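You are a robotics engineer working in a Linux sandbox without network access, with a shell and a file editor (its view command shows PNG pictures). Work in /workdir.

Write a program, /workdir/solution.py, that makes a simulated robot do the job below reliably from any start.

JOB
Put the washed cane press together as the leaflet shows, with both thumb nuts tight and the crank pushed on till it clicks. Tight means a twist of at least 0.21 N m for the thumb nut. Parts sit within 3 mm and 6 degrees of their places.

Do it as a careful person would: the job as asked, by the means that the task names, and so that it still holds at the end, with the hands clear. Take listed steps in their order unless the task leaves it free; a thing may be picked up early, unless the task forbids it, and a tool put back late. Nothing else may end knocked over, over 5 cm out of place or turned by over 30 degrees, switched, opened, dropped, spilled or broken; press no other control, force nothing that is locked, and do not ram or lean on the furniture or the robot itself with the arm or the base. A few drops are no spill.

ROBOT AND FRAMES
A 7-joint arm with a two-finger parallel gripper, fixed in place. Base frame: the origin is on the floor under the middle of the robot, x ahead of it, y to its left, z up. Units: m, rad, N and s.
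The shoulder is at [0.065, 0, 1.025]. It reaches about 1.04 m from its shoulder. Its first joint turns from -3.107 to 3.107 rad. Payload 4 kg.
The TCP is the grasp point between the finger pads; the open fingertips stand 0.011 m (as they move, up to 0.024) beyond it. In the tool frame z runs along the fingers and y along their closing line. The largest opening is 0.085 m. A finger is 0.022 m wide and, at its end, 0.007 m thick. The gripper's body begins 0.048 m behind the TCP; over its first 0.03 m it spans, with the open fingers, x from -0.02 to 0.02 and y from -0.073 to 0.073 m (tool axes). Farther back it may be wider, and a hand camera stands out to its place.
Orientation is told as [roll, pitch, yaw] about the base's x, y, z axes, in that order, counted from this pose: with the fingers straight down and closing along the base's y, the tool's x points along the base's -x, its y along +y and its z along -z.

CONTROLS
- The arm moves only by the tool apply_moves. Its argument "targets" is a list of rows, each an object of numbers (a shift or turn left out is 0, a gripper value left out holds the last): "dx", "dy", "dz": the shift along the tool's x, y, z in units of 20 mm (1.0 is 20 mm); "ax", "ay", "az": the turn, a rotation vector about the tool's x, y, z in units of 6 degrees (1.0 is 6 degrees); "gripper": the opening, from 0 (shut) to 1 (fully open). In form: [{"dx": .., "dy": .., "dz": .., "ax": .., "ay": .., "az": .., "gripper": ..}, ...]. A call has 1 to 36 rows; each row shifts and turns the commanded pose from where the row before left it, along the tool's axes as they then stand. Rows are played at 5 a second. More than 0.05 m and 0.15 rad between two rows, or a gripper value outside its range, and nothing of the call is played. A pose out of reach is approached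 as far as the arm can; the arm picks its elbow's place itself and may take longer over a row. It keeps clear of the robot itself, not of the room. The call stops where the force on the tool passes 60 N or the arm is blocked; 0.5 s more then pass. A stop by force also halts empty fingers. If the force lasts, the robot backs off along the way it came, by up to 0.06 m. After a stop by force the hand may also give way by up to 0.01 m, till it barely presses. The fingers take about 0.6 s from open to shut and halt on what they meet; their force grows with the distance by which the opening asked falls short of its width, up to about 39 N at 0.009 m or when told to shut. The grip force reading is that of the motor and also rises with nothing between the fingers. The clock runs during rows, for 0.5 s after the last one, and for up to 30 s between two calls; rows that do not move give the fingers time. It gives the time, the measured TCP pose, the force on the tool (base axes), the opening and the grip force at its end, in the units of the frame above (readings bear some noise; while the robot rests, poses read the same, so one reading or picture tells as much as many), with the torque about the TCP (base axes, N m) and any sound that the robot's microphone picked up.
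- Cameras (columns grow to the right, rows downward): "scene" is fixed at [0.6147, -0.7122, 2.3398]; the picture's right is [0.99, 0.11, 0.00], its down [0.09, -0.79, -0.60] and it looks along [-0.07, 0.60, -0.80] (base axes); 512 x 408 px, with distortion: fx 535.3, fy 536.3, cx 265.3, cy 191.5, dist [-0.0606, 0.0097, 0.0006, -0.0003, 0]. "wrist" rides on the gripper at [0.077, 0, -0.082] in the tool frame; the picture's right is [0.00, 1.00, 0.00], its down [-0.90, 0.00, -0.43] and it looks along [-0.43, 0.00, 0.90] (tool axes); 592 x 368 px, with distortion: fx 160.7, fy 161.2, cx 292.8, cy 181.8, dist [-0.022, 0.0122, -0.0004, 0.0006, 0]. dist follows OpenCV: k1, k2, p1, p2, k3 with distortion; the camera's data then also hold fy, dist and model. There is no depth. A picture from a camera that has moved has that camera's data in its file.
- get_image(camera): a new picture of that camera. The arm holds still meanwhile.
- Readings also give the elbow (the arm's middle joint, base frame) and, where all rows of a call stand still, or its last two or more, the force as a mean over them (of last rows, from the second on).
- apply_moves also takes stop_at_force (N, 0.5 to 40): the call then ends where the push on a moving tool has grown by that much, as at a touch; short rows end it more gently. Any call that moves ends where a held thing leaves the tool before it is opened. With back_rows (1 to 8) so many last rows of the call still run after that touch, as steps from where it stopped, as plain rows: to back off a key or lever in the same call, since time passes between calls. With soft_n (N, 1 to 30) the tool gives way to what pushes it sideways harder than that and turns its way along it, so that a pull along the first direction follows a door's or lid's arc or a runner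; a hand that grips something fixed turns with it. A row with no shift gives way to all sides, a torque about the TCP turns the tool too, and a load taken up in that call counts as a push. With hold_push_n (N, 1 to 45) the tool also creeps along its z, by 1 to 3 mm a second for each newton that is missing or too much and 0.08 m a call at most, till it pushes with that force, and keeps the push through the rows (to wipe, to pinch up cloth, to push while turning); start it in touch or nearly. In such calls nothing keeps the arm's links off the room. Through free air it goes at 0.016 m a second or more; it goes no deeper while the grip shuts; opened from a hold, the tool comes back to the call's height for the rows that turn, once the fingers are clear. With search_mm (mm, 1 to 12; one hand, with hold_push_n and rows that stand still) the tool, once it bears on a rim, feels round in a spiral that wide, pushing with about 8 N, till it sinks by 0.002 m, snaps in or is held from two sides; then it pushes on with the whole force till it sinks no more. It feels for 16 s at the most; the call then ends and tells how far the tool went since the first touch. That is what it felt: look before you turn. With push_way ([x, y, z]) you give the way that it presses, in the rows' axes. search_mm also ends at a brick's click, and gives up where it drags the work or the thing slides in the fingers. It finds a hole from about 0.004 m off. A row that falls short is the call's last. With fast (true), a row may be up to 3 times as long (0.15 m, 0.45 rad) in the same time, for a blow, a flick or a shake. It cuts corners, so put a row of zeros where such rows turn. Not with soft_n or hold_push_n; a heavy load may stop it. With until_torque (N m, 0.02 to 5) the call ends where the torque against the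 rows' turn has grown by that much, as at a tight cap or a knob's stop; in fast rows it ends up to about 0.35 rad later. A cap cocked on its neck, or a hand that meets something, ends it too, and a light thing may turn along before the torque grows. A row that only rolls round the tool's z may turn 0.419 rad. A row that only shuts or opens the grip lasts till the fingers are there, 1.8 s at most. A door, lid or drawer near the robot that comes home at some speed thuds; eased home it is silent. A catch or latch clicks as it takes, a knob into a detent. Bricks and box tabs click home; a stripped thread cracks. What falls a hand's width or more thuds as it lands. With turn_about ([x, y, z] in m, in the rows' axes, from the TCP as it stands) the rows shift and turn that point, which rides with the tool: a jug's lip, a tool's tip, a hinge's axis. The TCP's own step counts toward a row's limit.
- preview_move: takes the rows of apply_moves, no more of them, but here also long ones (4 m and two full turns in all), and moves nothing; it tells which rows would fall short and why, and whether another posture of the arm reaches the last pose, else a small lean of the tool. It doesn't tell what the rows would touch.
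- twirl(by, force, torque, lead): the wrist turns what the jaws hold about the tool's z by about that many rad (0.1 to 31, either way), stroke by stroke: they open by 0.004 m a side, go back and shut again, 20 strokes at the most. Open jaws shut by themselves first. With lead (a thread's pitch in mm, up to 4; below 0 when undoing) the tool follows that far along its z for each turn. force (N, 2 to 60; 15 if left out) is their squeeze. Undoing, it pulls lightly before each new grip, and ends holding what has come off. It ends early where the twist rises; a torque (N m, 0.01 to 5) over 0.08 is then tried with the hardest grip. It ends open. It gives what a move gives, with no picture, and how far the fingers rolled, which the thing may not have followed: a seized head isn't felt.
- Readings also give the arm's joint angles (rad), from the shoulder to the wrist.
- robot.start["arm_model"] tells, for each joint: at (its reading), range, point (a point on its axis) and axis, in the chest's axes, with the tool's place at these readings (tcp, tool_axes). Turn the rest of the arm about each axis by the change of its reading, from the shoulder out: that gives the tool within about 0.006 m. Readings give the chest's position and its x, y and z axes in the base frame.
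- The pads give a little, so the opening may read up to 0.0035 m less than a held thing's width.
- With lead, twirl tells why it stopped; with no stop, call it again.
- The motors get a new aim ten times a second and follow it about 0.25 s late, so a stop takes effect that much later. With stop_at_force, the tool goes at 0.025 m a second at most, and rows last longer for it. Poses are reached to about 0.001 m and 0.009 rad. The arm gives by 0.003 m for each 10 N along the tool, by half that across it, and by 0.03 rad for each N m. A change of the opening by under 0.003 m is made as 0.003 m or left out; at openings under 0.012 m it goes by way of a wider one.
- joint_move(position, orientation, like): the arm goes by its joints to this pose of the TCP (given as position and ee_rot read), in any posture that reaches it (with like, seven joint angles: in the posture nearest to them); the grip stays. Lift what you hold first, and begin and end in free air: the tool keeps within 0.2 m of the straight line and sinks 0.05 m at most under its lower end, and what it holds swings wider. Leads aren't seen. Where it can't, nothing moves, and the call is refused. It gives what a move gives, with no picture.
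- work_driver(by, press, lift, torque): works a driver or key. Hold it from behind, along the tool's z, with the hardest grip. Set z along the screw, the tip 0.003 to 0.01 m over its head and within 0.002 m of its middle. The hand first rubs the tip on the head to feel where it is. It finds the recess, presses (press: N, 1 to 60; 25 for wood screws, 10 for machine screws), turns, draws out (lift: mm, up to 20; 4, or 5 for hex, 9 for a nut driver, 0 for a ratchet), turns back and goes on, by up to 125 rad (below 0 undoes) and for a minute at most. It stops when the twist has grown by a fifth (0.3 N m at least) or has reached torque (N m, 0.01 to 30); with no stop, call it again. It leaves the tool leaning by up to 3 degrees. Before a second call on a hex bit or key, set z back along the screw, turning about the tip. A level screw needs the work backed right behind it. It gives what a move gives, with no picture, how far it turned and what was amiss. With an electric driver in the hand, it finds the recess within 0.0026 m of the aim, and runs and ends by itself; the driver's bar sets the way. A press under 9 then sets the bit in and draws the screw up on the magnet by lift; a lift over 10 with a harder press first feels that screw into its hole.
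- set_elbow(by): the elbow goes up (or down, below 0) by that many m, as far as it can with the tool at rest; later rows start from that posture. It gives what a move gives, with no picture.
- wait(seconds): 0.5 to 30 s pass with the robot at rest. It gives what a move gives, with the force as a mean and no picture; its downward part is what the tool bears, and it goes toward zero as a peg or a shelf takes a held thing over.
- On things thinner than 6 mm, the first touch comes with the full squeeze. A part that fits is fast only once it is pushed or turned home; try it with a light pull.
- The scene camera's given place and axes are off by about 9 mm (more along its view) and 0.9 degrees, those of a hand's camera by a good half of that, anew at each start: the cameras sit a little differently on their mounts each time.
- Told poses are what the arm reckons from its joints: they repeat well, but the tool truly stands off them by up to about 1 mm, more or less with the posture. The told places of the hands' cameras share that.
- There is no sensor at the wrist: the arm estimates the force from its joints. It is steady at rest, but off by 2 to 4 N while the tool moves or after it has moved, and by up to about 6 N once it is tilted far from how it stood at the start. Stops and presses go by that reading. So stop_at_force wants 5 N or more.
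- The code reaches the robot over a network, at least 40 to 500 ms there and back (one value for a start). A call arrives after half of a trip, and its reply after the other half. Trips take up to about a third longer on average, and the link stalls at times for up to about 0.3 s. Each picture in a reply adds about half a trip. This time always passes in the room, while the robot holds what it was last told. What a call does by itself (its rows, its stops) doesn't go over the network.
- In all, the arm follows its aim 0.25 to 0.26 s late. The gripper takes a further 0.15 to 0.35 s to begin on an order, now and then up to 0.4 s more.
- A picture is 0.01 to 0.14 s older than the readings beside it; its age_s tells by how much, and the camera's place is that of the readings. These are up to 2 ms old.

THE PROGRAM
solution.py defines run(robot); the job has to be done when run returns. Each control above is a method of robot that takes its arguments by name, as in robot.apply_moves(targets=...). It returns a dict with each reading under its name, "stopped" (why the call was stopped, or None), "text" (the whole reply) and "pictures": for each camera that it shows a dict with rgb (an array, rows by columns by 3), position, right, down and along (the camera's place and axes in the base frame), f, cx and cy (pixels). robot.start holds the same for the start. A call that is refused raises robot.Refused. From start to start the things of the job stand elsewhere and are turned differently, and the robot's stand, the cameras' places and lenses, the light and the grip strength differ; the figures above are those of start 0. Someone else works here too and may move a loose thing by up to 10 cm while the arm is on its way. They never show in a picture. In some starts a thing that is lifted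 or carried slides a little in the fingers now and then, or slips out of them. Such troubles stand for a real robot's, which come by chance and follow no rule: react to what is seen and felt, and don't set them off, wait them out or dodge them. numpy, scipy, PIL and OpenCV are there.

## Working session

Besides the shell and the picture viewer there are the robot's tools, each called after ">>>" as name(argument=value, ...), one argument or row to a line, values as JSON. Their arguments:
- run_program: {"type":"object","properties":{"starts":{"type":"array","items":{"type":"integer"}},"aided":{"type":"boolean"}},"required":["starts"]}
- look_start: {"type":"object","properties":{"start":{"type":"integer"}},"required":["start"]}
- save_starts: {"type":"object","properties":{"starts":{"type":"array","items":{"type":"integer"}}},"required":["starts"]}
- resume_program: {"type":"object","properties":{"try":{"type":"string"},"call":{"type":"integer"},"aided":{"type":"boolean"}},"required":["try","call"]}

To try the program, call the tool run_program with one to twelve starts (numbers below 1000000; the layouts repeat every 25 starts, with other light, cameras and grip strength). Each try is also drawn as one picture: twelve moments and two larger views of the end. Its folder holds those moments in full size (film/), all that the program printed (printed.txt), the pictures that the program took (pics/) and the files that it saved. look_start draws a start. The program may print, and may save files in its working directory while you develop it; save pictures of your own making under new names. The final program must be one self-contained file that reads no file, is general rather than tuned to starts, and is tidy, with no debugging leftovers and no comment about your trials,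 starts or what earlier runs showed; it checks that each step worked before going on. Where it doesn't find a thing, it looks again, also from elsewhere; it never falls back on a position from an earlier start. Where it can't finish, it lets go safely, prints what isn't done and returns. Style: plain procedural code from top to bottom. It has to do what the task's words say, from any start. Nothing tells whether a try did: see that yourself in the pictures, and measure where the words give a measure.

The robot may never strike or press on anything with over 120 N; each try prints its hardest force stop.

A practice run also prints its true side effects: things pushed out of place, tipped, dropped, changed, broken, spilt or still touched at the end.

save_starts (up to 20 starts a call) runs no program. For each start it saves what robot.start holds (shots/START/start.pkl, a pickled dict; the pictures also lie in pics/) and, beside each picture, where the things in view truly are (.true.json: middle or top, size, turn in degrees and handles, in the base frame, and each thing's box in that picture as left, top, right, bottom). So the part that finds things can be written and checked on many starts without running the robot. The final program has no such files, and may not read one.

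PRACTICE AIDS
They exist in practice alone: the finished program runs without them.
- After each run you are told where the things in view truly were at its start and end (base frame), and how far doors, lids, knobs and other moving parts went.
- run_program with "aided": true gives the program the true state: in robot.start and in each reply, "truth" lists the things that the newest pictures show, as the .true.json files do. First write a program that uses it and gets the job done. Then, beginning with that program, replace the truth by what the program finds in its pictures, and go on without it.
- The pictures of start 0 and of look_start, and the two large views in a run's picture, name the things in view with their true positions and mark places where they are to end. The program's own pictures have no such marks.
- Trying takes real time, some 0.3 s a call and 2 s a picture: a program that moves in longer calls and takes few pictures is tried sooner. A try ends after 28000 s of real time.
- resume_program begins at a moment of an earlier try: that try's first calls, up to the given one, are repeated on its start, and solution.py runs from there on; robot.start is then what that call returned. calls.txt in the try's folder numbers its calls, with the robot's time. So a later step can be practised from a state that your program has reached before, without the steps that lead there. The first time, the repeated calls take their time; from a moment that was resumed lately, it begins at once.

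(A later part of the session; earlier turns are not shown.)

```bash
cd /workdir && cat src/h_job.py; cat dbg.py; cat build.py
```

```text
# ---------------------------------------------------------------- the leaflet's steps

DRIVE_AXIS, YOKE_TOP, NUT_START, SHAFT_END, HUB_HOME = 115, 206, 213, 95, 76.5
NUT_TORQUE, NUT_PITCH, NUT_CLEAR, STROKE = 0.32, 1.25, 0.042, 3.0


def seats_at(x, y, z, turns, entry, out=Z):
    """The seats at a place in the frame (mm) for these turns of the part."""
    return [place(W.frame @ pose(np.array([x, y, z]) * MM, turn), entry * MM, W.frame[:3, :3] @ out, True) for turn in turns]


def seats_of(kind, number):
    either_way = (LEVEL, PI * Z)
    rolls = (0, 0.2, -0.2, 0.35, -0.35)
    if kind == "pan":
        return seats_at(0, -29.6, 12, [LEVEL], 190)
    if kind == "strainer":
        pan = carry(inv(W.frame) @ all_of("pan")[0].pose, [0, -0.0562, 0]) / MM
        return seats_at(pan[0], pan[1], 16, either_way, 30)
    if kind == "drive roller":
        return seats_at(0, 0, DRIVE_AXIS, [roll * X for roll in rolls], 92)
    if kind == "block":
        x = 55 * (1 - 2 * number)
        return seats_at(x, 0, 123, either_way, 76) + seats_at(x, 0, 160, (PI * X, PI * Y), 76)
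    if kind == "pressure roller":
        return seats_at(0, 0, 168, [(spin(end) @ spin(roll * X))[:3, :3] for end in either_way for roll in rolls], 39)
    if kind == "yoke":
        return seats_at(0, 0, 198.5, either_way, 26)
    if kind == "nut":
        return seats_at(*STUDS[number], NUT_START, [k * PI / 6 * Z for k in range(12)], STUD_TOP - NUT_START)
    roll = see_shaft()
    return seats_at(HUB_HOME, 0, DRIVE_AXIS, [(roll + k * PI / 3) * X for k in range(6)], SHAFT_END - HUB_HOME + 3, X)


def see_shaft():
    """How the hexagon on the drive roller's end is turned, from a corner that points to the back."""
    model = make_model([hexagon([(76, 7.6), (91, 7.6), (95, 4.95)], 0)], 1)
    travel(beside_shaft(125, 125))
    set_fingers(FULL_OPEN)
    views = [look()]
    go(beside_shaft(115, 115, 0.55))
    views.append(look())
    rolls = np.radians(np.arange(-30, 30, 2))
    fits = [refine(views, model, W.frame @ pose(DRIVE_AXIS * MM * Z, roll * X), [0.001, 0.0007, 0.0005, 0, 0, 0],
                   reaches=(2, 1.5, 1.5), axes=W.frame[:3, :3]) for roll in rolls]
    support = np.array([edge_support(views, model, T)[0] for T in fits])
    return np.angle(np.exp(6j * rolls) @ (support - support.min()) ** 4) / 6


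def tighten(nut):
    """Runs a nut that sits on its stud down to the yoke and tightens it; tells whether the torque was reached.
    The wrist is wound back before each stroke, so that it stays well inside its range."""
    foot, lowest = nut.pose[:3, 3].copy(), W.table + YOKE_TOP * MM

    def over(roll, lift=0.0):
        return upright(foot + (tip_of(0.032) + 0.002 + lift) * Z, bearing(foot) + roll)

    go(backed_off(W.tool, 0.035), 0.01)
    travel(over(0, 0.03))
    set_fingers(NUT_CLEAR)
    go(over(STROKE / 2, 0.03))
    settle(over(STROKE / 2, 0.03))
    if not play(line(W.tool, over(STROKE / 2), 0.003), stop_at_force=10):
        raise Setback("the fingers met something over the nut")
    for _ in range(22):
        reply = note(W.robot.twirl(by=STROKE, force=15, torque=NUT_TORQUE, lead=NUT_PITCH))
        foot[2] = max(foot[2] - NUT_PITCH * MM * reply["fingers rolled"] / (2 * PI), lowest)
        set_fingers(NUT_CLEAR)
        if reply["stopped"]:
            break
        move(line(W.tool, over(0), 0.01) + line(over(0), over(STROKE / 2), 0.01))
    nut.pose = pose(foot, nut.pose[:3, :3])
    go(backed_off(W.tool, 0.035), 0.01)
    return "torque asked" in str(reply["stopped"])


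def push_on(goal):
    """Slides the crank's hub onto the shaft and pushes till it clicks."""
    travel(within_reach(pose((goal.entry + 0.015) * goal.out) @ goal.pose @ inv(W.in_hand)))
    W.clicked = False
    for _ in range(3):
        target = aim(goal, goal.entry)
        press(-goal.out, 8, search_mm=4)
        if W.clicked or short_of(target, goal.out) < 0.011:
            for force in (14, 20, 26):
                if not W.clicked:
                    press(-goal.out, force, 5)
            press(-goal.out, 1, 5)
            return
        go(pose((goal.entry - short_of(target, goal.out)) * goal.out) @ W.tool, 0.005)
    raise Setback("the crank doesn't go onto the shaft")


def beside_shaft(x, z, lean=0.3):
    """A tool pose on the crank side (mm in the frame), leaning clear of the press, with the camera outside."""
    return W.frame @ pose([x * MM, 0, z * MM], lean * Y) @ upright([0, 0, 0], 0)


def see_crank(crank):
    """How far the crank's hub stands off its place on the shaft, and by what angle the crank is off hanging
    straight down; None if it isn't on the shaft."""
    view, model, blockers = look(), MODELS["crank"], solid_things(crank)
    hanging = W.frame @ pose([HUB_HOME * MM, 0, DRIVE_AXIS * MM], -PI / 2 * X)
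    starts = [hanging @ spin(a * X) for a in np.radians(np.arange(-180, 180, 3))]
    T = best_fit([view], model, starts, np.outer(np.arange(-0.002, 0.016, 0.001), hanging[:3, 0]),
                 [0.003, 0.0005, 0.0005, 0.05, 0.005, 0.005], blockers, axes=W.frame[:3, :3], about=hanging[:3, 3])
    crank.pose, crank.lost_at = T if is_shown(view, "crank", T, blockers) else None, hanging[:3, 3]
    return None if crank.pose is None else ((inv(hanging) @ T)[0, 3], turn_of(inv(hanging) @ T)[0])


def push_home(standoff):
    """Pushes the hub on with the shut fingertips."""
    set_fingers(0)
    start = beside_shaft(HUB_HOME + 28 + 20 + standoff / MM, DRIVE_AXIS + 12)
    go(start, 0.01)
    for force in (12, 22, 32, 42):
        if force == 12 or not W.clicked:
            press(-W.frame[:3, 0], force, 10)
    go(start, 0.01)


def set_straight(crank, beyond):
    """Brings the handle to the lowest point, or this far beyond, between the fingers without squeezing it."""
    down = pose(beyond * W.frame[:3, 1]) @ beside_shaft(HUB_HOME + 76, DRIVE_AXIS - 82 + 12)
    room = clearance(hand_model(FULL_OPEN), way_up(down, W.table + 0.2), solid_things(crank))
    if posture(down) is not None and room > 0.003:
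        set_fingers(FULL_OPEN)
        go(pose(0.06 * Z) @ down)
        if play(line(W.tool, down, 0.01), stop_at_force=10):
            set_fingers(0.027)
            set_fingers(0.05)
        go(pose(0.06 * Z) @ down)


def fit_crank(crank):
    """Puts the crank on, unless it already hangs there; tells whether it has clicked home."""
    outside = beside_shaft(HUB_HOME + 65, DRIVE_AXIS + 45)
    seen = None
    if was_last_near(crank, outside[:3, 3], 0.08):
        travel(outside)
        seen = see_crank(crank)
    if seen is None:
        push_on(fetch(crank, seats_of("crank", 0)))
        let_go()
        go(W.tool @ pose(-0.04 * Z), 0.01)
        seen = see_crank(crank)
    if seen is not None and (seen[0] > 0.0025 or not W.clicked):
        travel(outside)
        push_home(seen[0])
        go(outside)
        set_fingers(0.05)
        seen = see_crank(crank)
    for beyond in (0.001, 0.0035, 0.001):
        if seen is not None and abs(seen[1]) > 0.045:
            travel(outside)
            set_straight(crank, -np.sign(seen[1]) * beyond)
            go(outside)
            seen = see_crank(crank)
    return seen is not None and seen[0] < (0.003 if W.clicked else 0.0015)


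def look_round(thing):
    """Looks afresh at a thing that can't be got at, and at all that lies near it."""
    look_again([thing] + neighbours(thing, 0.1))


def make_room(thing):
    """Lays the nearest other part aside, if there is one in the fingers' way."""
    def distance(other):
        return gap(MODELS[other.kind], other.pose, MODELS[thing.kind], thing.pose)

    others = [other for other in neighbours(thing, 0.15) if other.kind in PINCHES and distance(other) < 0.03]
    if others:
        nearest = min(others, key=distance)
        goal = take(nearest, [place(spot.pose, seat=True) for spot in parking_places(nearest)])
        park(place(goal.pose))


def fetch(thing, seats):
    """Takes the part in a grip that can bring it to a seat, putting it down for a new grip where need be."""
    for _ in range(4):
        goal = take(thing, seats)
        if goal.seat:
            return goal
        park(goal)
    raise Setback(f"there is no good grip on the {thing.kind}")


def was_last_near(thing, point, distance):
    """Whether the part was last seen, or was lost, over this point and off the table."""
    last = thing.lost_at if thing.pose is None else middle_of(thing)
    return last is not None and norm((last - point)[:2]) < distance and last[2] > W.table + 0.022


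def is_there_already(thing, seat):
    """Whether a part that was left or lost over its place is in it after all; a nut may be at any height on its stud."""
    middle = carry(seat.pose, MODELS[thing.kind].middle)
    if not was_last_near(thing, middle, 0.02):
        return False
    views = views_round(middle)
    sinks = (0, 0.0035, 0.007) if thing.kind == "nut" else (0,)
    return any(shows_seated(views, thing, pose(-sink * Z) @ seat.pose) for sink in sinks)


def fit_part(thing, number):
    """Brings one part into its place; tells whether it sits there."""
    if thing.kind == "crank":
        return fit_crank(thing)
    seats = seats_of(thing.kind, number)
    target = seats[0].pose
    if not is_there_already(thing, seats[0]):
        target = put(fetch(thing, seats))
        let_go()
    if thing.kind == "nut":
        return tighten(thing) and is_seated(thing, pose((YOKE_TOP - NUT_START) * MM * Z) @ target)
    go(backed_off(W.tool, 0.035), 0.01)
    return is_seated(thing, target)


def set_down():
    """Puts the held part on a free stretch of the table, flat or else as it hangs; failing that, back where it lay."""
    grip = present_grip()
    for turns in (None, [(W.tool @ W.in_hand)[:3, :3]]):
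        for spot in sorted(parking_places(W.held, turns), key=lambda spot: strain(spot.pose @ grip.pose))[:12]:
            if strain(spot.pose @ grip.pose) < np.inf and way_gap(spot, grip, W.held.kind, solid_things()) > -0.002:
                park(spot)
                return
    park(place(W.held.pose))


def recover():
    """After a setback: leaves the hand empty, open and above everything."""
    knocks = W.knocks
    for _ in range(3):
        try:
            if W.held:
                set_down()
            elif W.grip and W.opening < W.grip.opening - 0.003:
                set_fingers(W.grip.opening)
            if W.tool[2, 3] < W.table + 0.29:
                move(free_way_up(backed_off(W.tool, 0.02), W.table + 0.3))
            return
        except (Setback, W.robot.Refused) as trouble:
            print("Setback:", trouble)
            if W.knocks > knocks:
                return


def do_step(kind, number):
    """One step of the leaflet, tried afresh after a setback; tells whether it is done."""
    things = sorted((thing for thing in all_of(kind) if not thing.fixed), key=lambda thing: thing.pose is None)
    thing, remedy, blocks = things[0], None, 0
    for _ in range(12):
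        try:
            if remedy and thing.pose is not None:
                remedy(thing)
            remedy = None
            if fit_part(thing, number):
                thing.fixed = True
                return True
            print(f"Setback: the {kind} doesn't sit in its place")
        except (Setback, W.robot.Refused) as trouble:
            print("Setback:", trouble)
            recover()
            blocks += isinstance(trouble, NoWay)
            remedy = (make_room, look_round)[blocks % 2] if isinstance(trouble, NoWay) else None
        if W.knocks > 1 or W.held:
            break
    return False


STEPS = (("pan", 0), ("strainer", 0), ("drive roller", 0), ("block", 0), ("block", 1), ("pressure roller", 0),
         ("yoke", 0), ("nut", 0), ("nut", 1), ("crank", 0))


def run(robot):
    W.robot, W.mount, W.grey, W.table = robot, CAMERA_MOUNT, None, USUAL_TABLE
    W.held, W.grip, W.clicked, W.knocks = None, None, False, 0
    W.things = [SimpleNamespace(kind=kind, pose=None, fixed=kind not in LOOSE_KINDS, askew=False, confirmed=False,
                                lost_at=None) for kind in ("frame", "leaflet") + LOOSE_KINDS]
    note(robot.start)
    left = list(STEPS)
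    try:
        survey()
        while left and do_step(*left[0]):
            left.pop(0)
    except (Setback, robot.Refused) as trouble:
        print("Setback:", trouble)
    recover()
    print("Not done: " + ", ".join(kind for kind, _ in left) if left else "The press is put together.")
import pickle,copy,base64
np.set_printoptions(suppress=True)
LOG=[];OUT=[]
NAME={'yoke':'top yoke','strainer':'pulp strainer','crank':'press crank','pan':'juice pan','block':'bearing block','nut':'thumb nut','cradle':'roller cradle'}
def say(*a): OUT.append(' '.join(map(str,a)))
_print=print
def print(*a): say('!!',*a);_print(*a)
class Spy:
    def __init__(s,r): s.r=r;s.start=r.start;s.Refused=r.Refused;s.n=0;s.truth=None;s.loud=False
    def __getattr__(s,name):
        def call(**k):
            s.n+=1
            try: r=getattr(s.r,name)(**k)
            except s.Refused as e:
                s.n-=1;say('!! refused',name,e,np.round(W.reply['joint angles'],2),np.round(k.get('like',0),2));raise
            if name=='get_image':
                s.pic=r['pictures'][k['camera']];s.truth=r.get('truth')
            if r['stopped'] or name in('twirl',) or 'heard' in r or 'hold_push_n' in k or s.loud:
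                say('  #%d'%s.n,name,{a:b for a,b in k.items() if a not in('targets','like','push_way','position','orientation')},(r['stopped'] or '')[:70],r['force'],{a:b for a,b in r.items() if a not in s.start and a not in('truth','mean force') and not a.startswith(('joints allow','stopped in'))})
            return r
        return call
def wrap(name):
    def deco(f):
        old=globals()[name];globals()[name]=lambda *a,**k:f(old,*a,**k)
    return deco
@wrap('look')
def _(old):
    v=old();v.k=len(LOG)
    LOG.append(dict(n=W.robot.n,pic=W.robot.pic,tool=W.tool,opening=W.opening,truth=W.robot.truth,fits=[],mount=W.mount,grey=W.grey,frame=getattr(W,'frame',None),
        things=[(t.kind,t.pose) for t in W.things if t is not W.held],held=(W.held.kind,W.in_hand) if W.held else None))
    return v
def f6(T): return str((T[:3,3]*1e3).round(1).tolist())+str(np.degrees(turn_of(T)).round(1).tolist())
def err(kind,T):
    ts=[t for t in W.robot.truth or [] if t['name']==NAME.get(kind,kind)]
    if not ts or T is None: return '-'
    c=carry(T,MODELS[kind].middle);t=min(ts,key=lambda t:norm(t['centre']-c))
    return 'err%s tilt %s'%(((c-t['centre'])@W.frame[:3,:3]*1e3).round(1).tolist(),t['tilt'])
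@wrap('see_held')
def _(old,view,*a):
    before=W.in_hand;g=W.gripped;r=old(view,*a);LOG[view.k]['fits'].append((W.held.kind,view.tool@W.in_hand));m=MODELS[W.held.kind].middle
    say('  held[%d] #%d %.2f %s'%(view.k,W.robot.n,r,'moved' if g is W.gripped else 'WIDE'),((carry(W.in_hand,m)-carry(before,m))*1e3).round(1).tolist(),np.degrees(turn_of(W.in_hand@inv(before))).round(1).tolist(),'open %.1f'%(W.opening*1e3),err(W.held.kind,view.tool@W.in_hand));return r
@wrap('see_frame')
def _(old,view):
    r=old(view);LOG[view.k]['fits'].append(('frame',r))
    if apart(r,W.frame)[0]>.0015: say('  frame[%d]'%view.k,f6(inv(W.frame)@r))
    return r
@wrap('plan_move')
def _(old,thing,goals):
    r=old(thing,goals)
    say('  plan',thing.kind,None if r is None else ((r[0].point*1e3).round().tolist(),r[0].closing.round(1).tolist(),'lean %.0f/%.0f'%(np.degrees(lean_of(thing.pose@r[0].pose)),np.degrees(lean_of(r[1].pose@r[0].pose))),r[1].seat,f6(inv(W.frame)@r[1].pose)));return r
@wrap('see_shaft')
def _(old):
    r=old();say('  shaft roll %.1f'%np.degrees(r));return r
@wrap('search')
def _(old,views,things,strayed,near=None):
    old(views,things,strayed,near)
    for t in things: t.score=.3 if t.pose is None else likeness(best_views(views,t.kind,t.pose,solid_things(t),4),t.kind,t.pose,solid_things(t))
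    say('  search',[getattr(v,'k',None) for v in views],near is not None,[(t.kind[:6]+'*'*t.askew,float(round(t.score,2))) for t in things])
@wrap('close_in')
def _(old,thing,grip):
    k=len(LOG);r=old(thing,grip);say('  close_in[%d..%d]'%(k,len(LOG)-1),r,err(thing.kind,thing.pose));return r
@wrap('has_moved')
def _(old,view,thing):
    r=old(view,thing)
    if r: say('  moved[%d]'%view.k,thing.kind,err(thing.kind,thing.pose))
    return r
@wrap('put')
def _(old,goal):
    r=old(goal);say('  put',f6(inv(r)@W.tool@W.in_hand));return r
@wrap('shows_seated')
def _(old,views,thing,target):
    r=old(views,thing,target)
    if thing.pose is None: say('  seated[%d]'%views[-1].k,r,'0.0 none');return r
    for v in views: LOG[v.k]['fits'].append((thing.kind,thing.pose))
    say('  seated[%d]'%views[-1].k,r,'%.2f'%edge_support(views,MODELS[thing.kind],thing.pose,solid_things(thing))[0],f6(inv(target)@thing.pose),err(thing.kind,thing.pose));return r
@wrap('see_crank')
def _(old,thing):
    r=old(thing)
    if r is None: say('  crank[%d] none'%(len(LOG)-1));return r
    LOG[-1]['fits'].append((thing.kind,thing.pose));say('  crank[%d] %.1f mm %.1f deg'%(len(LOG)-1,r[0]*1e3,np.degrees(r[1])),err(thing.kind,thing.pose));return r
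@wrap('do_step')
def _(old,kind,number):
    state(kind);return old(kind,number)
def state(tag):
    d={k:v for k,v in vars(W).items() if k not in('robot','reply')}
    pickle.dump(d,open(f'state_{W.robot.n}.pkl','wb'));say('==',tag,W.robot.n,'t',W.reply['t'])
def tell(name):
    for t in W.robot.truth or []:
        if name in t['name']: say('  TRUTH',t['name'],(carry(inv(W.frame),t['centre'])*1e3).round(1),round(t['yaw']-np.degrees(turn_of(W.frame)[2])),t['tilt'],t['foot_top_z'])
def restore(robot,n):
    vars(W).update(pickle.loads(base64.b64decode(STATE)));W.robot=Spy(robot);W.robot.n=n;note(robot.start)
    W.knocks=0;W.grey=getattr(W,'grey',None)
    for t in W.things: t.lost_at=getattr(t,'lost_at',None);t.askew=getattr(t,'askew',False);t.confirmed=False
def dump(): pickle.dump(LOG,open('log.pkl','wb'));open('log.txt','w').write('\n'.join(OUT)+'\n')
@wrap('run')
def _(old,robot):
    try:
        old(Spy(robot));state('end')
    finally: dump()
import sys,glob,base64
# build.py [extra files]: solution.py = src/*.py + extras (a .pkl is embedded as STATE)
out=''.join(open(f).read() for f in sorted(glob.glob('/workdir/src/*.py')))
for f in sys.argv[1:]: out+='\n\n'+('STATE=%r'%base64.b64encode(open(f,'rb').read()) if f.endswith('.pkl') else open(f).read())
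open('/workdir/solution.py','w').write(out)
```

```bash
cd /workdir && for s in 167 171 174; do echo == $s; ls runs/042_start$s; cat runs/042_start$s/printed.txt | head -30; wc -l runs/042_start$s/calls.txt; ls runs/042_start$s/film; done; head -20 runs/042_start174/calls.txt; cat t50.py
```

```text
== 167
calls.txt
film
film.png
pics
printed.txt
solution.py
Setback: the nut left the fingers
Setback: the fingers did not close on the nut as meant
Setback: the fingers did not close on the nut as meant
Setback: the fingers did not close on the nut as meant
Setback: the nut isn't seen clearly
Setback: the fingers did not close on the nut as meant
Setback: the nut isn't seen clearly
Setback: the fingers did not close on the nut as meant
Setback: the fingers did not close on the nut as meant
Setback: the fingers did not close on the nut as meant
Setback: the nut isn't seen clearly
Setback: the fingers did not close on the nut as meant
Not done: nut, nut, crank
1861 runs/042_start167/calls.txt
00_0s.png
01_76s.png
02_177s.png
03_344s.png
04_525s.png
05_802s.png
06_1113s.png
07_1369s.png
08_1695s.png
09_2312s.png
10_2859s.png
11_3389s.png
== 171
calls.txt
film
film.png
pics
printed.txt
solution.py
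Setback: the crank left the fingers
Setback: there is no grip on the crank as it lies
Setback: there is no grip on the crank as it lies
Setback: there is no grip on the crank as it lies
Setback: there is no grip on the crank as it lies
Setback: there is no grip on the crank as it lies
Setback: there is no grip on the crank as it lies
Setback: there is no grip on the crank as it lies
Setback: there is no grip on the crank as it lies
Setback: there is no grip on the crank as it lies
Setback: there is no grip on the crank as it lies
Setback: there is no grip on the crank as it lies
Not done: crank
634 runs/042_start171/calls.txt
00_0s.png
01_49s.png
02_125s.png
03_184s.png
04_255s.png
05_352s.png
06_483s.png
07_675s.png
08_936s.png
09_1097s.png
10_1283s.png
11_1445s.png
== 174
calls.txt
film
film.png
pics
printed.txt
solution.py
Setback: the block left the fingers
Setback: the block left the fingers
Setback: the block isn't to be seen
Setback: the block isn't to be seen
Setback: the block isn't to be seen
Setback: the block isn't to be seen
Setback: the block isn't to be seen
Setback: the block isn't to be seen
Setback: the block isn't to be seen
Setback: the block isn't to be seen
Setback: the block isn't to be seen
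Setback: the block isn't to be seen
Not done: block, block, pressure roller, yoke, nut, nut, crank
731 runs/042_start174/calls.txt
00_0s.png
01_46s.png
02_126s.png
03_175s.png
04_241s.png
05_340s.png
06_429s.png
07_647s.png
08_917s.png
09_1149s.png
10_1355s.png
11_1528s.png
1 3.2 s apply_moves
2 9.4 s joint_move
3 10.6 s wait
4 10.7 s get_image
5 17.9 s joint_move
6 18.9 s wait
7 19.1 s get_image
8 23.8 s joint_move
9 24.9 s wait
10 25.0 s get_image
11 33.6 s joint_move
12 34.7 s wait
13 34.8 s get_image
14 39.5 s joint_move
15 40.6 s wait
16 40.7 s get_image
17 45.5 s joint_move
18 46.6 s wait
19 46.7 s get_image
20 63.6 s joint_move
import glob,re,collections
P=collections.Counter();Lo=collections.Counter();Wd=collections.Counter()
for f in sorted(glob.glob('runs/0[23]*/log.txt')):
    t=open(f).read()
    if '== pan' not in t or '== end' not in t: continue
    kind=None;seq=[]
    for l in t.split('\n'):
        m=re.match(r'  plan (.*?) (\(|None)',l)
        if m: kind=m[1];g=l
        if l.startswith('  close_in') and 'True' in l: seq.append([kind,'',g])
        if 'left the fingers' in l and seq: seq[-1][1]+='L'
        if 'WIDE' in l and seq: seq[-1][1]+='w'
    if any('L' in s[1] for s in seq):
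        print(f.split('/')[1],' '.join(s[0][:2]+('('+s[1]+')' if s[1] else '') for s in seq))
        for k,e,g in seq: P[k]+=1;Lo[k]+='L' in e
    else: print(f.split('/')[1],'-',' '.join(s[0][:2]+'(w)' for s in seq if s[1]))
print({k:(Lo[k],P[k]) for k in P})
```

View /workdir/runs/042_start171/film.png

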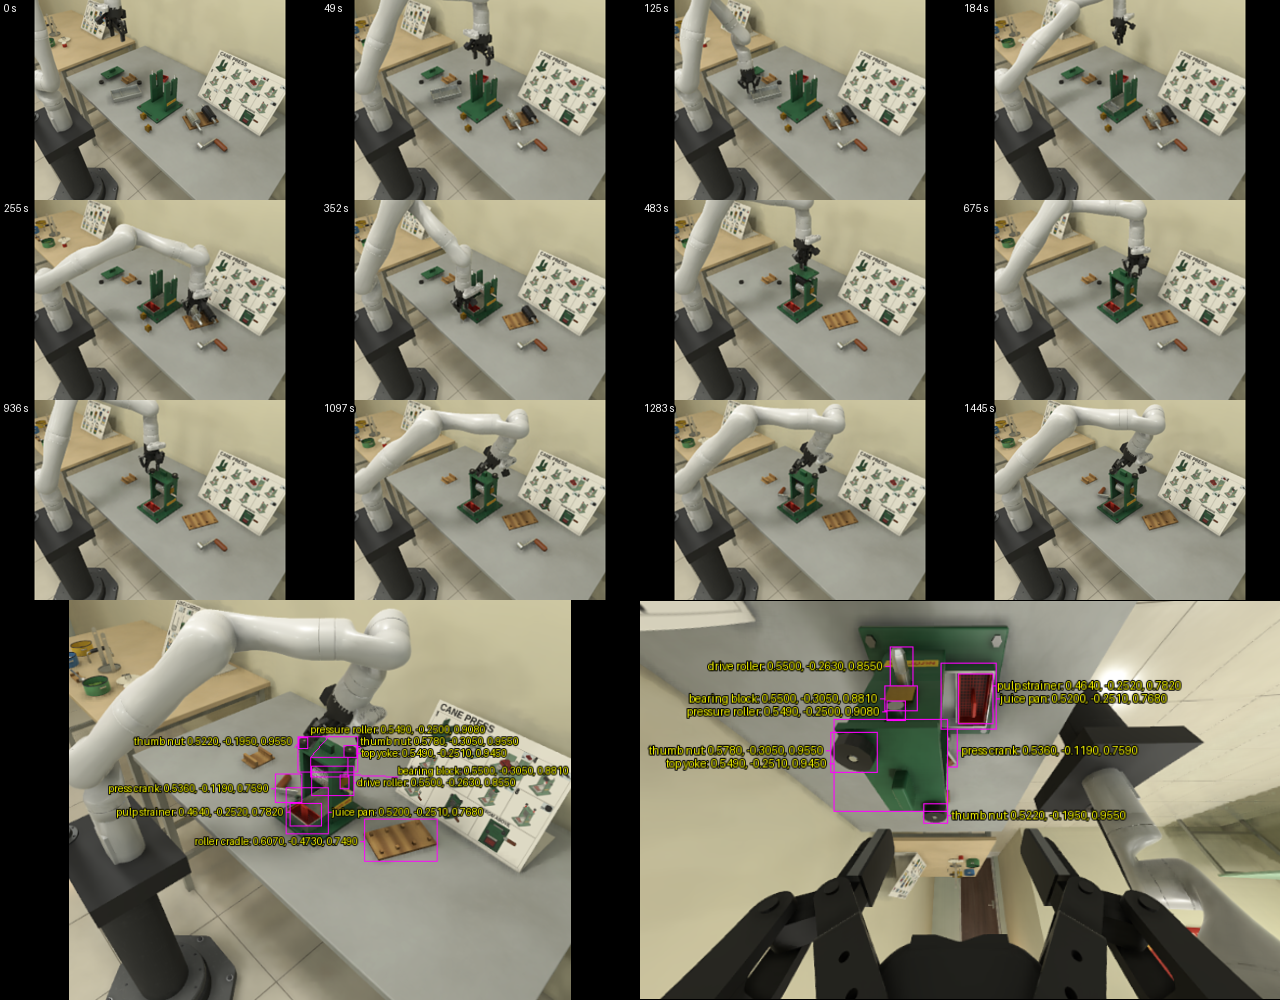

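View /workdir/runs/042_start174/film.png

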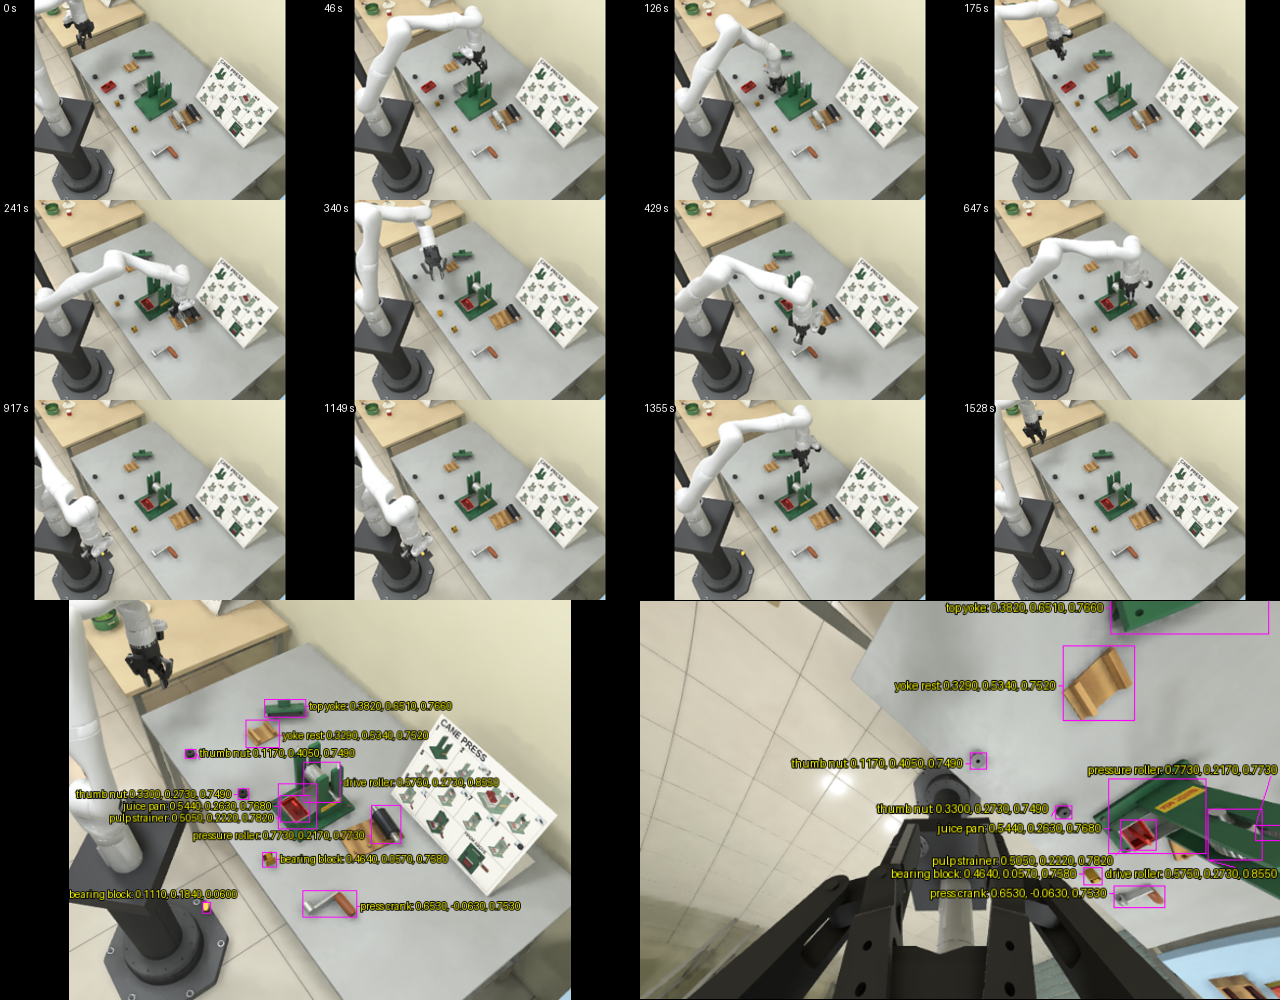

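View /workdir/runs/042_start167/film.png

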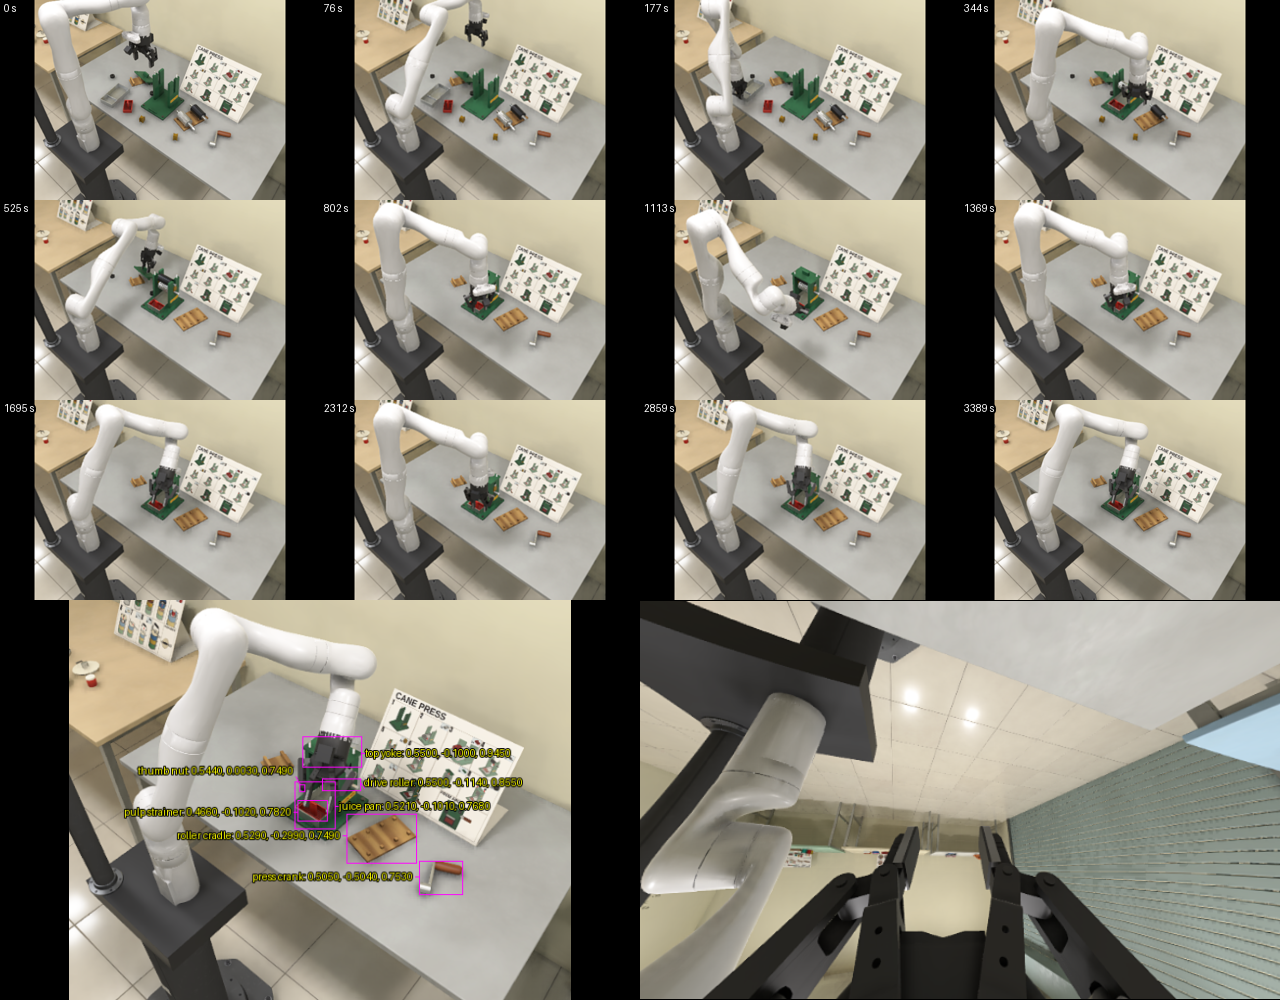

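```bash
cd /workdir && python t50.py
```

```text
021_start2 - 
021_start3 - 
022_start4 - pa(w) pa(w)
022_start5 - 
022_start6 - 
022_start7 - 
023_start10 - cr(w)
023_start11 - 
023_start8 pa(L) pa st(L) st dr bl bl pr yo nu nu(L) nu cr
023_start9 pa st(L) st dr bl bl(L) bl(L) bl pr yo nu nu cr
027_start112 - 
027_start113 pa(w) st dr bl bl(L) bl(L) bl bl pr yo nu nu cr(L) cr(w) cr(L) cr(w)
027_start114 - 
027_start115 - 
027_start116 - 
027_start117 - 
032_start118 - 
032_start119 - 
032_start120 - 
032_start121 pa st dr bl bl pr yo nu nu cr cr(L) cr
032_start122 pa(w) st dr bl bl pr yo nu(L) nu nu nu(L) nu nu nu cr cr
032_start123 - 
034_start124 - 
034_start125 pa st dr bl(L) bl bl bl pr yo(L) yo nu nu cr(w)
034_start126 - 
034_start127 pa(L) pa(w) st dr bl bl pr yo nu nu cr
034_start128 pa st dr bl bl pr yo nu(L) nu(L) nu(L) nu nu cr
034_start129 - 
037_start130 - 
037_start131 pa st dr bl bl pr yo nu nu(L) nu cr(L) cr(L) cr(L) cr
037_start132 pa st dr bl bl pr yo(L) yo nu nu cr
037_start133 pa st dr bl bl pr yo nu(L) nu nu cr
037_start134 - 
037_start135 - 
037_start136 pa st dr bl bl pr yo nu nu cr(L) cr(wL) cr
038_start137 - cr(w)
038_start138 pa(L) pa st(L) st dr bl bl pr yo nu nu cr(w)
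038_start139 - 
038_start140 - 
038_start141 - 
038_start142 pa st dr bl(L) bl bl pr yo(w) nu nu cr
038_start143 - 
038_start144 - 
038_start145 - 
038_start146 - 
038_start147 - 
038_start148 - 
039_start140 - pa(w) bl(w) bl(w)
039_start146 - cr(w)
039_start148 - 
039_start149 - pr(w) nu(w)
039_start150 - 
039_start151 - 
039_start152 - 
039_start153 pa st dr bl bl pr yo(L) yo nu nu cr
{'pan': (3, 18), 'strainer': (3, 18), 'drive roller': (0, 15), 'block': (6, 38), 'pressure roller': (0, 15), 'yoke': (3, 18), 'nut': (8, 41), 'crank': (8, 26)}
```

```bash
cd /workdir && grep -h "left the tool" runs/0[34]*/log.txt | cut -c1-170 | head -50; cat ex14.py; cat rep.py; cat dev.py
```

```text
  #536 apply_moves {} stopped in row 8: the held thing left the tool; the commanded pose is  [1.9, -1.6, -2.0] {'heard': 'thud'}
  #321 joint_move {} the held thing left the tool; the commanded pose is now the measured o [5.2, -5.9, 0.2] {'heard': 'thud'}
  #419 joint_move {} the held thing left the tool; the commanded pose is now the measured o [0.1, -0.4, -0.1] {'heard': 'thud'}
  #167 apply_moves {} stopped in row 5: the held thing left the tool; the commanded pose is  [0.0, 0.7, -2.1] {}
  #356 apply_moves {} stopped in row 5: the held thing left the tool; the commanded pose is  [-0.8, -2.6, -0.1] {'heard': 'thud'}
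  #47 apply_moves {} stopped in row 5: the held thing left the tool; the commanded pose is  [-0.5, 1.2, 1.0] {}
  #336 apply_moves {} stopped in row 8: the held thing left the tool; the commanded pose is  [0.2, 1.5, -0.9] {'heard': 'thud'}
  #367 joint_move {} the held thing left the tool; the commanded pose is now the measured o [8.2, -6.2, -0.5] {'heard': 'thud'}
  #396 apply_moves {} stopped in row 5: the held thing left the tool; the commanded pose is  [-0.3, -0.8, -0.9] {'heard': 'thud'}
  #418 joint_move {} the held thing left the tool; the commanded pose is now the measured o [8.2, -6.5, 0.1] {'heard': 'thud'}
  #544 apply_moves {} stopped in row 4: the held thing left the tool; the commanded pose is  [2.1, -0.5, -0.6] {}
  #577 apply_moves {} stopped in row 5: the held thing left the tool; the commanded pose is  [-1.0, 2.0, -1.3] {}
  #612 apply_moves {} stopped in row 5: the held thing left the tool; the commanded pose is  [-1.0, 1.7, -2.5] {}
  #301 joint_move {} the held thing left the tool; the commanded pose is now the measured o [1.1, 0.9, -0.8] {'heard': 'thud'}
  #341 apply_moves {} stopped in row 7: the held thing left the tool; the commanded pose is  [1.4, -1.6, 1.7] {'heard': 'thud'}
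  #496 joint_move {} the held thing left the tool; the commanded pose is now the measured o [-0.6, 5.3, -1.9] {'heard': 'thud'}
  #557 apply_moves {} stopped in row 5: the held thing left the tool; the commanded pose is  [-1.7, 1.0, -1.1] {'heard': 'thud'}
  #48 apply_moves {} stopped in row 5: the held thing left the tool; the commanded pose is  [-0.5, -0.7, -1.0] {}
  #139 apply_moves {} stopped in row 5: the held thing left the tool; the commanded pose is  [-0.2, -2.0, -1.6] {}
  #164 apply_moves {} stopped in row 4: the held thing left the tool; the commanded pose is  [1.4, 0.6, -0.3] {}
  #283 apply_moves {} stopped in row 7: the held thing left the tool; the commanded pose is  [0.2, 0.0, -0.4] {'heard': 'thud'}
  #48 apply_moves {} stopped in row 5: the held thing left the tool; the commanded pose is  [0.4, -0.3, -1.6] {}
  #535 apply_moves {} stopped in row 8: the held thing left the tool; the commanded pose is  [3.8, -0.1, 0.5] {}
  #407 joint_move {} the held thing left the tool; the commanded pose is now the measured o [1.4, -1.5, -1.2] {'heard': 'thud'}
  #112 apply_moves {} stopped in row 8: the held thing left the tool; the commanded pose is  [0.1, -0.7, 0.0] {'heard': 'thud'}
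  #47 apply_moves {} stopped in row 5: the held thing left the tool; the commanded pose is  [0.9, -2.3, -1.6] {}
  #310 apply_moves {} stopped in row 4: the held thing left the tool; the commanded pose is  [-0.5, -1.1, -2.1] {}
def see_shaft(): return 0.0
def drop_test(kinds,times):
    rng=np.random.default_rng(SEED)
    for kind in kinds:
        thing=[t for t in all_of(kind) if not t.fixed][0]
        say('==',kind,W.robot.n)
        for k in range(times+1):
            try:
                goal=fetch(thing,seats_of(kind,0))
                if k==times: set_down();recover();break
                move(way_up(W.tool,W.table+rng.uniform(.12,.3)))
                h,W.held=W.held,None;h.pose=None;h.lost_at=carry(W.tool@W.in_hand,MODELS[kind].middle)
                side=np.cross(heading(bearing(W.tool[:3,3])),Z)*(1 if k%2 else -1)*rng.uniform(0,.012)@W.tool[:3,:3]/.02
                row=dict(dx=side[0],dy=side[1],dz=side[2],az=rng.uniform(-1,1))
                note(W.robot.apply_moves(targets=[dict(row,gripper=W.grip.opening/FULL_OPEN)]+[row]*4));W.robot.wait(seconds=2)
                r=W.robot.get_image(camera='scene')
                for t in r['truth']:
                    if t['name']==NAME.get(kind,kind): print('dropped',kind,'from %.2f'%(h.lost_at[2]-W.table),((t['centre']-h.lost_at)*1e3).round()[:2],'z',round((t['centre'][2]-W.table)*1e3),'tilt',t['tilt'])
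                state('drop')
            except (Setback,W.robot.Refused) as e:
                print('FAILED',kind,e);recover()
                if isinstance(e,NoWay) or 'seen' in str(e): break
def run(robot):
  try:
    restore(robot,N)
    drop_test(KINDS,TIMES)
  finally: dump()
N=34;SEED=1;KINDS=('yoke','strainer','pan');TIMES=10
import sys,glob,re
import numpy as np
# exceptions-only view of the logs of a run
for f in sorted(glob.glob(f'/workdir/runs/{sys.argv[1]}*/log.txt')):
    print('##',f.split('/')[-2]);step='';shown=False
    for l in open(f):
        l=l.rstrip();bad=False
        if l.startswith('=='): step=l;shown=False;bad=l.startswith('== end');l='' if bad else l
        m=re.search(r'err\[(.*?)\]',l)
        if m and np.abs(eval('['+m[1]+']')).max()>2.2: bad=True
        if l.startswith('!!') or 'WIDE' in l or l.startswith('  moved') or l.startswith('  crank') or 'thud' in l or 'crack' in l: bad=True
        if l.startswith('  search'):
            sc=[float(x) for x in re.findall(r', (0\.\d+)\)',l)];bad=step!='' or min(sc[:10])<.45
            l=re.sub(r"[(),']",'',l)
        if l.startswith('  plan') and ('None' in l or 'False' in l): bad=True
        if l.startswith(('  close_in','  seated')) and 'False' in l: bad=True
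        if l.startswith('  held') and float(l.split()[2])<.42: bad=True
        if l.startswith('  seated') and float(l.split()[2])<.38: bad=True
        if l.startswith('  #'):
            if 'twirl' in l: bad=False if ('torque asked' in l or '}  [' in l) else True
            elif "'stop_at_force': 6" in l: bad=False
            elif step.startswith('== crank') and ("'snap'" in l or "'hold_push_n': 1}" in l): bad=False
            else: bad=True
        if bad:
            if not shown and step: print(step);shown=True
            if l: print(l[:200])
import pickle,json,glob,sys,time
import numpy as np, cv2
def load(*parts):
    g={}
    for f in sorted(glob.glob('/workdir/src/*.py')):
        exec(compile(open(f).read(),f,'exec'),g)
    return g
_g=load();globals().update({k:v for k,v in _g.items() if not k.startswith('__')})
def grid(ims,out,cols,labels=None):
    h=max(i.shape[0] for i in ims);w=max(i.shape[1] for i in ims)
    rows=(len(ims)+cols-1)//cols
    M=np.zeros((rows*h,cols*w,3),np.uint8)
    for k,i in enumerate(ims):
        i=np.ascontiguousarray(np.clip(i,0,255).astype(np.uint8)[...,::-1])
        if labels: cv2.putText(i,str(labels[k]),(3,16),0,0.5,(255,0,255),2)
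        M[k//cols*h:k//cols*h+i.shape[0],k%cols*w:k%cols*w+i.shape[1]]=i
    cv2.imwrite(out,M)
def draw(v,items,P,half,size,blockers=()):
    u=pixels(v,np.array([P],float))[0];s=size/(2*half)
    A=np.array([[s,0,size/2-s*u[0]],[0,s,size/2-s*u[1]]])
    im=np.clip(cv2.warpAffine(v.rgb,A,(size,size),flags=cv2.INTER_CUBIC),0,255).astype(np.uint8)
    for m,T in items:
        p,uv,n,w=outline(v,m,T,blockers)
        for q in uv*s+A[:,2]: cv2.circle(im,(int(q[0]*16),int(q[1]*16)),10,(255,0,255),-1,cv2.LINE_AA,4)
    return im
def truth(s): return json.load(open(f'/workdir/shots/{s%25}/pics/000_scene.true.json'))['things']
NOM=pose([.07688,0,-.0815],[-.3488,-.349,1.5428])
```

```bash
cd /workdir && python rep.py 040 | head -80; for s in 167 171 174; do ls runs/042_start$s/pics | wc -l; done; ls runs/042_start171/pics | tail -8
```

```text
## 040_start154
== block 150 t 326.4
  search [34 35] True [block 0.54]
  close_in[32..35] False -
!! refused joint_move it found no way there; nothing moved [-0.43  0.8   0.01  0.92 -0.74  1.35 -1.6 ] [-0.81  0.24  0.    1.96 -1.14  0.63  1.68]
== block 209 t 443.4
  held[48] #244 0.36 moved [0.0, 0.0, 0.0] [-0.0, -0.0, -0.0] open 22.7 -
== crank 496 t 1273.0
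  crank[85] -0.4 mm 4.4 deg -
  crank[86] -0.2 mm -1.2 deg -
!! The press is put together.
== end 554 t 1393.8
## 040_start155
== block 152 t 273.1
  held[37] #185 0.40 moved [0.0, -0.1, -0.1] [-0.0, -0.0, 0.1] open 22.9 -
== crank 471 t 1011.1
  crank[81] -0.3 mm 1.3 deg -
!! The press is put together.
== end 515 t 1087.8
## 040_start156
== pan 34 t 83.7
  #48 apply_moves {} stopped in row 5: the held thing left the tool; the commanded pose is  [0.4, -0.3, -1.6] {}
!! Setback: the pan left the fingers
  search [13 14] True [pan 0.66]
== crank 506 t 1133.6
  #535 apply_moves {} stopped in row 8: the held thing left the tool; the commanded pose is  [3.8, -0.1, 0.5] {}
!! Setback: the crank left the fingers
  search [85 86] True [crank 0.3]
  search [87 88 89 90 91 92 93] False [crank 0.68]
  crank[99] 0.4 mm 7.3 deg -
  crank[100] 0.4 mm -0.6 deg -
!! The press is put together.
== end 621 t 1343.9
## 040_start157
  search [1 2 3 4 5 6 7 8 9 10] False [yoke 0.6 strain 0.6 crank 0.65 pan 0.53 pressu 0.58 drive  0.44 block 0.61 block 0.59 nut 0.74 nut 0.59 cradle 0.64 yoke r 0.66]
== crank 482 t 1088.9
  crank[81] -0.4 mm 5.2 deg -
  crank[82] -0.3 mm 4.0 deg -
  crank[83] -0.3 mm -1.6 deg -
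!! The press is put together.
== end 551 t 1203.0
## 040_start158
== block 153 t 272.7
  held[37] #184 0.36 moved [-0.0, 0.1, 0.0] [-0.0, 0.0, 0.1] open 22.7 -
== nut 386 t 748.1
  #407 joint_move {} the held thing left the tool; the commanded pose is now the measured o [1.4, -1.5, -1.2] {'heard': 'thud'}
!! Setback: the nut left the fingers
  search [70 71] True [nut 0.67]
== crank 500 t 1067.3
  held[84] #531 0.66 WIDE [1.0, 1.6, 27.6] [-16.4, -23.1, 1.8] open 24.9 -
!! Setback: the crank has slid too far in the fingers
  search [91 92] True [crank 0.75]
  close_in[90..92] False -
  crank[98] 0.2 mm 3.9 deg -
  crank[99] -0.0 mm 4.2 deg -
  crank[100] 0.0 mm 2.5 deg -
!! The press is put together.
== end 632 t 1276.2
## 040_start159
== nut 401 t 843.4
  search [69 70] True [nut 0.77]
  close_in[67..70] False -
== crank 505 t 1177.1
  crank[85] -0.7 mm 5.4 deg -
  crank[86] -0.6 mm -1.3 deg -
!! The press is put together.
== end 563 t 1275.3
## 040_start160
== block 191 t 366.5
  held[44] #223 0.41 moved [0.0, -0.0, -0.1] [-0.0, 0.1, -0.0] open 22.8 -
== nut 381 t 829.8
  #414 apply_moves {'hold_push_n': 8, 'search_mm': 4} stopped in row 3: it sank and bears again, or is held from two sides;  [-0.5, -0.5, 1.2] {'the tool went since the first touch': [-0.0004, -0.0002
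== crank 469 t 1134.5
  crank[81] -0.6 mm 5.6 deg -
  crank[82] -0.4 mm -1.1 deg -
!! The press is put together.
== end 527 t 1245.5
## 040_start161
== crank 471 t 1017.1
  plan crank None
920
230
406
676_wrist.json
676_wrist.png
680_wrist.json
680_wrist.png
686_wrist.json
686_wrist.png
689_wrist.json
689_wrist.png
```

```bash
cd /workdir && python build.py dbg.py && echo ok
```

```text
ok
```

>>> run_program(
  starts=[171,174,167],
)

```text
start 171: the program ran to its end; ended at 1693 s after 745 calls; force stops 0; side effects: mill block2 on the floor; picture: runs/043_start171/film.png
truly, at the start (base frame, m): juice pan middle [0.446, -0.029, 0.756], turned -112.0 degrees; pulp strainer middle [0.721, -0.052, 0.766], turned -73.0 degrees; drive roller middle [0.56, -0.467, 0.773], turned 33.0 degrees; bearing block middle [0.395, -0.256, 0.758], turned 178.0 degrees; bearing block middle [0.358, -0.338, 0.758], turned 1.0 degrees; pressure roller middle [0.651, -0.494, 0.773], turned -16.0 degrees; top yoke middle [0.513, 0.218, 0.767], turned -178.0 degrees; thumb nut middle [0.581, 0.01, 0.749], turned -45.0 degrees; thumb nut middle [0.403, 0.189, 0.749], turned -70.0 degrees; press crank middle [0.499, -0.63, 0.753], turned -11.0 degrees; yoke rest middle [0.56, 0.095, 0.752], turned -90.0 degrees
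truly, at the end (base frame, m): juice pan middle [0.521, -0.25, 0.768], turned -90.0 degrees; pulp strainer middle [0.465, -0.25, 0.782], turned -90.0 degrees; drive roller middle [0.55, -0.264, 0.855], turned -180.0 degrees; bearing block middle [0.395, -0.256, 0.758], turned 178.0 degrees; pressure roller middle [0.65, -0.494, 0.773], turned -24.0 degrees; top yoke middle [0.513, 0.218, 0.767], turned -178.0 degrees; thumb nut middle [0.581, 0.01, 0.749], turned -45.0 degrees; thumb nut middle [0.403, 0.189, 0.749], turned -70.0 degrees; press crank middle [0.499, -0.63, 0.753], turned -11.0 degrees; yoke rest middle [0.56, 0.095, 0.752], turned -90.0 degrees
Setback: the block left the fingers
Setback: the block isn't to be seen
Setback: the block isn't to be seen
Setback: the block isn't to be seen
Setback: the block isn't to be seen
Setback: the block isn't to be seen
Setback: the block isn't to be seen
Setback: the block isn't to be seen
Setback: the block isn't to be seen
Setback: the block isn't to be seen
Setback: the block isn't to be seen
Setback: the block isn't to be seen
Not done: block, block, pressure roller, yoke, nut, nut, crank

start 174: the program ran to its end; ended at 1128 s after 522 calls; force stops 0; side effects: none; picture: runs/043_start174/film.png
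truly, at the start (base frame, m): juice pan middle [0.478, 0.387, 0.756], turned -45.0 degrees; pulp strainer middle [0.23, 0.335, 0.766], turned -127.0 degrees; drive roller middle [0.705, 0.15, 0.773], turned 94.0 degrees; bearing block middle [0.322, 0.213, 0.758], turned 40.0 degrees; bearing block middle [0.464, 0.057, 0.758], turned -51.0 degrees; pressure roller middle [0.773, 0.217, 0.773], turned 45.0 degrees; top yoke middle [0.382, 0.651, 0.766], turned 15.0 degrees; thumb nut middle [0.33, 0.273, 0.749], turned -61.0 degrees; thumb nut middle [0.117, 0.405, 0.749], turned 117.0 degrees; press crank middle [0.653, -0.063, 0.753], turned 46.0 degrees; yoke rest middle [0.329, 0.534, 0.752], turned -45.0 degrees
truly, at the end (base frame, m): juice pan middle [0.544, 0.261, 0.768], turned -45.0 degrees; pulp strainer middle [0.504, 0.221, 0.782], turned 136.0 degrees; drive roller middle [0.574, 0.274, 0.855], turned -135.0 degrees; bearing block middle [0.604, 0.244, 0.881], turned -45.0 degrees; pressure roller middle [0.566, 0.283, 0.908], turned 45.0 degrees; top yoke middle [0.566, 0.284, 0.945], turned -45.0 degrees; thumb nut middle [0.624, 0.264, 0.955], turned -107.0 degrees; thumb nut middle [0.507, 0.302, 0.955], turned 50.0 degrees; press crank middle [0.653, 0.194, 0.814], turned -135.0 degrees; roller cradle middle [0.734, 0.188, 0.749], turned -54.0 degrees; leaflet middle [0.993, 0.262, 0.873], turned -47.0 degrees
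Setback: the strainer left the fingers
The press is put together.

start 167: the program ran to its end; ended at 1230 s after 557 calls; force stops 0; side effects: none; picture: runs/043_start167/film.png
truly, at the start (base frame, m): juice pan middle [0.385, 0.16, 0.756], turned -83.0 degrees; pulp strainer middle [0.369, 0.036, 0.766], turned -141.0 degrees; drive roller middle [0.482, -0.298, 0.773], turned 40.0 degrees; bearing block middle [0.365, -0.316, 0.758], turned -60.0 degrees; bearing block middle [0.344, -0.099, 0.758], turned 107.0 degrees; pressure roller middle [0.575, -0.314, 0.773], turned -9.0 degrees; top yoke middle [0.623, 0.133, 0.766], turned -102.0 degrees; thumb nut middle [0.544, 0.003, 0.749], turned -171.0 degrees; thumb nut middle [0.5, 0.317, 0.749], turned -100.0 degrees; press crank middle [0.505, -0.504, 0.753], turned 23.0 degrees
truly, at the end (base frame, m): juice pan middle [0.521, -0.1, 0.768], turned -90.0 degrees; pulp strainer middle [0.464, -0.1, 0.782], turned 90.0 degrees; drive roller middle [0.55, -0.113, 0.855], turned 180.0 degrees; bearing block middle [0.55, -0.154, 0.881], turned -90.0 degrees; pressure roller middle [0.55, -0.099, 0.908], turned -180.0 degrees; top yoke middle [0.55, -0.099, 0.945], turned -90.0 degrees; thumb nut middle [0.522, -0.045, 0.955], turned -5.0 degrees; thumb nut middle [0.578, -0.155, 0.955], turned -167.0 degrees; press crank middle [0.549, -0.225, 0.814], turned 13.0 degrees; roller cradle middle [0.527, -0.302, 0.749], turned -108.0 degrees; leaflet middle [0.774, -0.314, 0.873], turned -93.0 degrees
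The press is put together.
```

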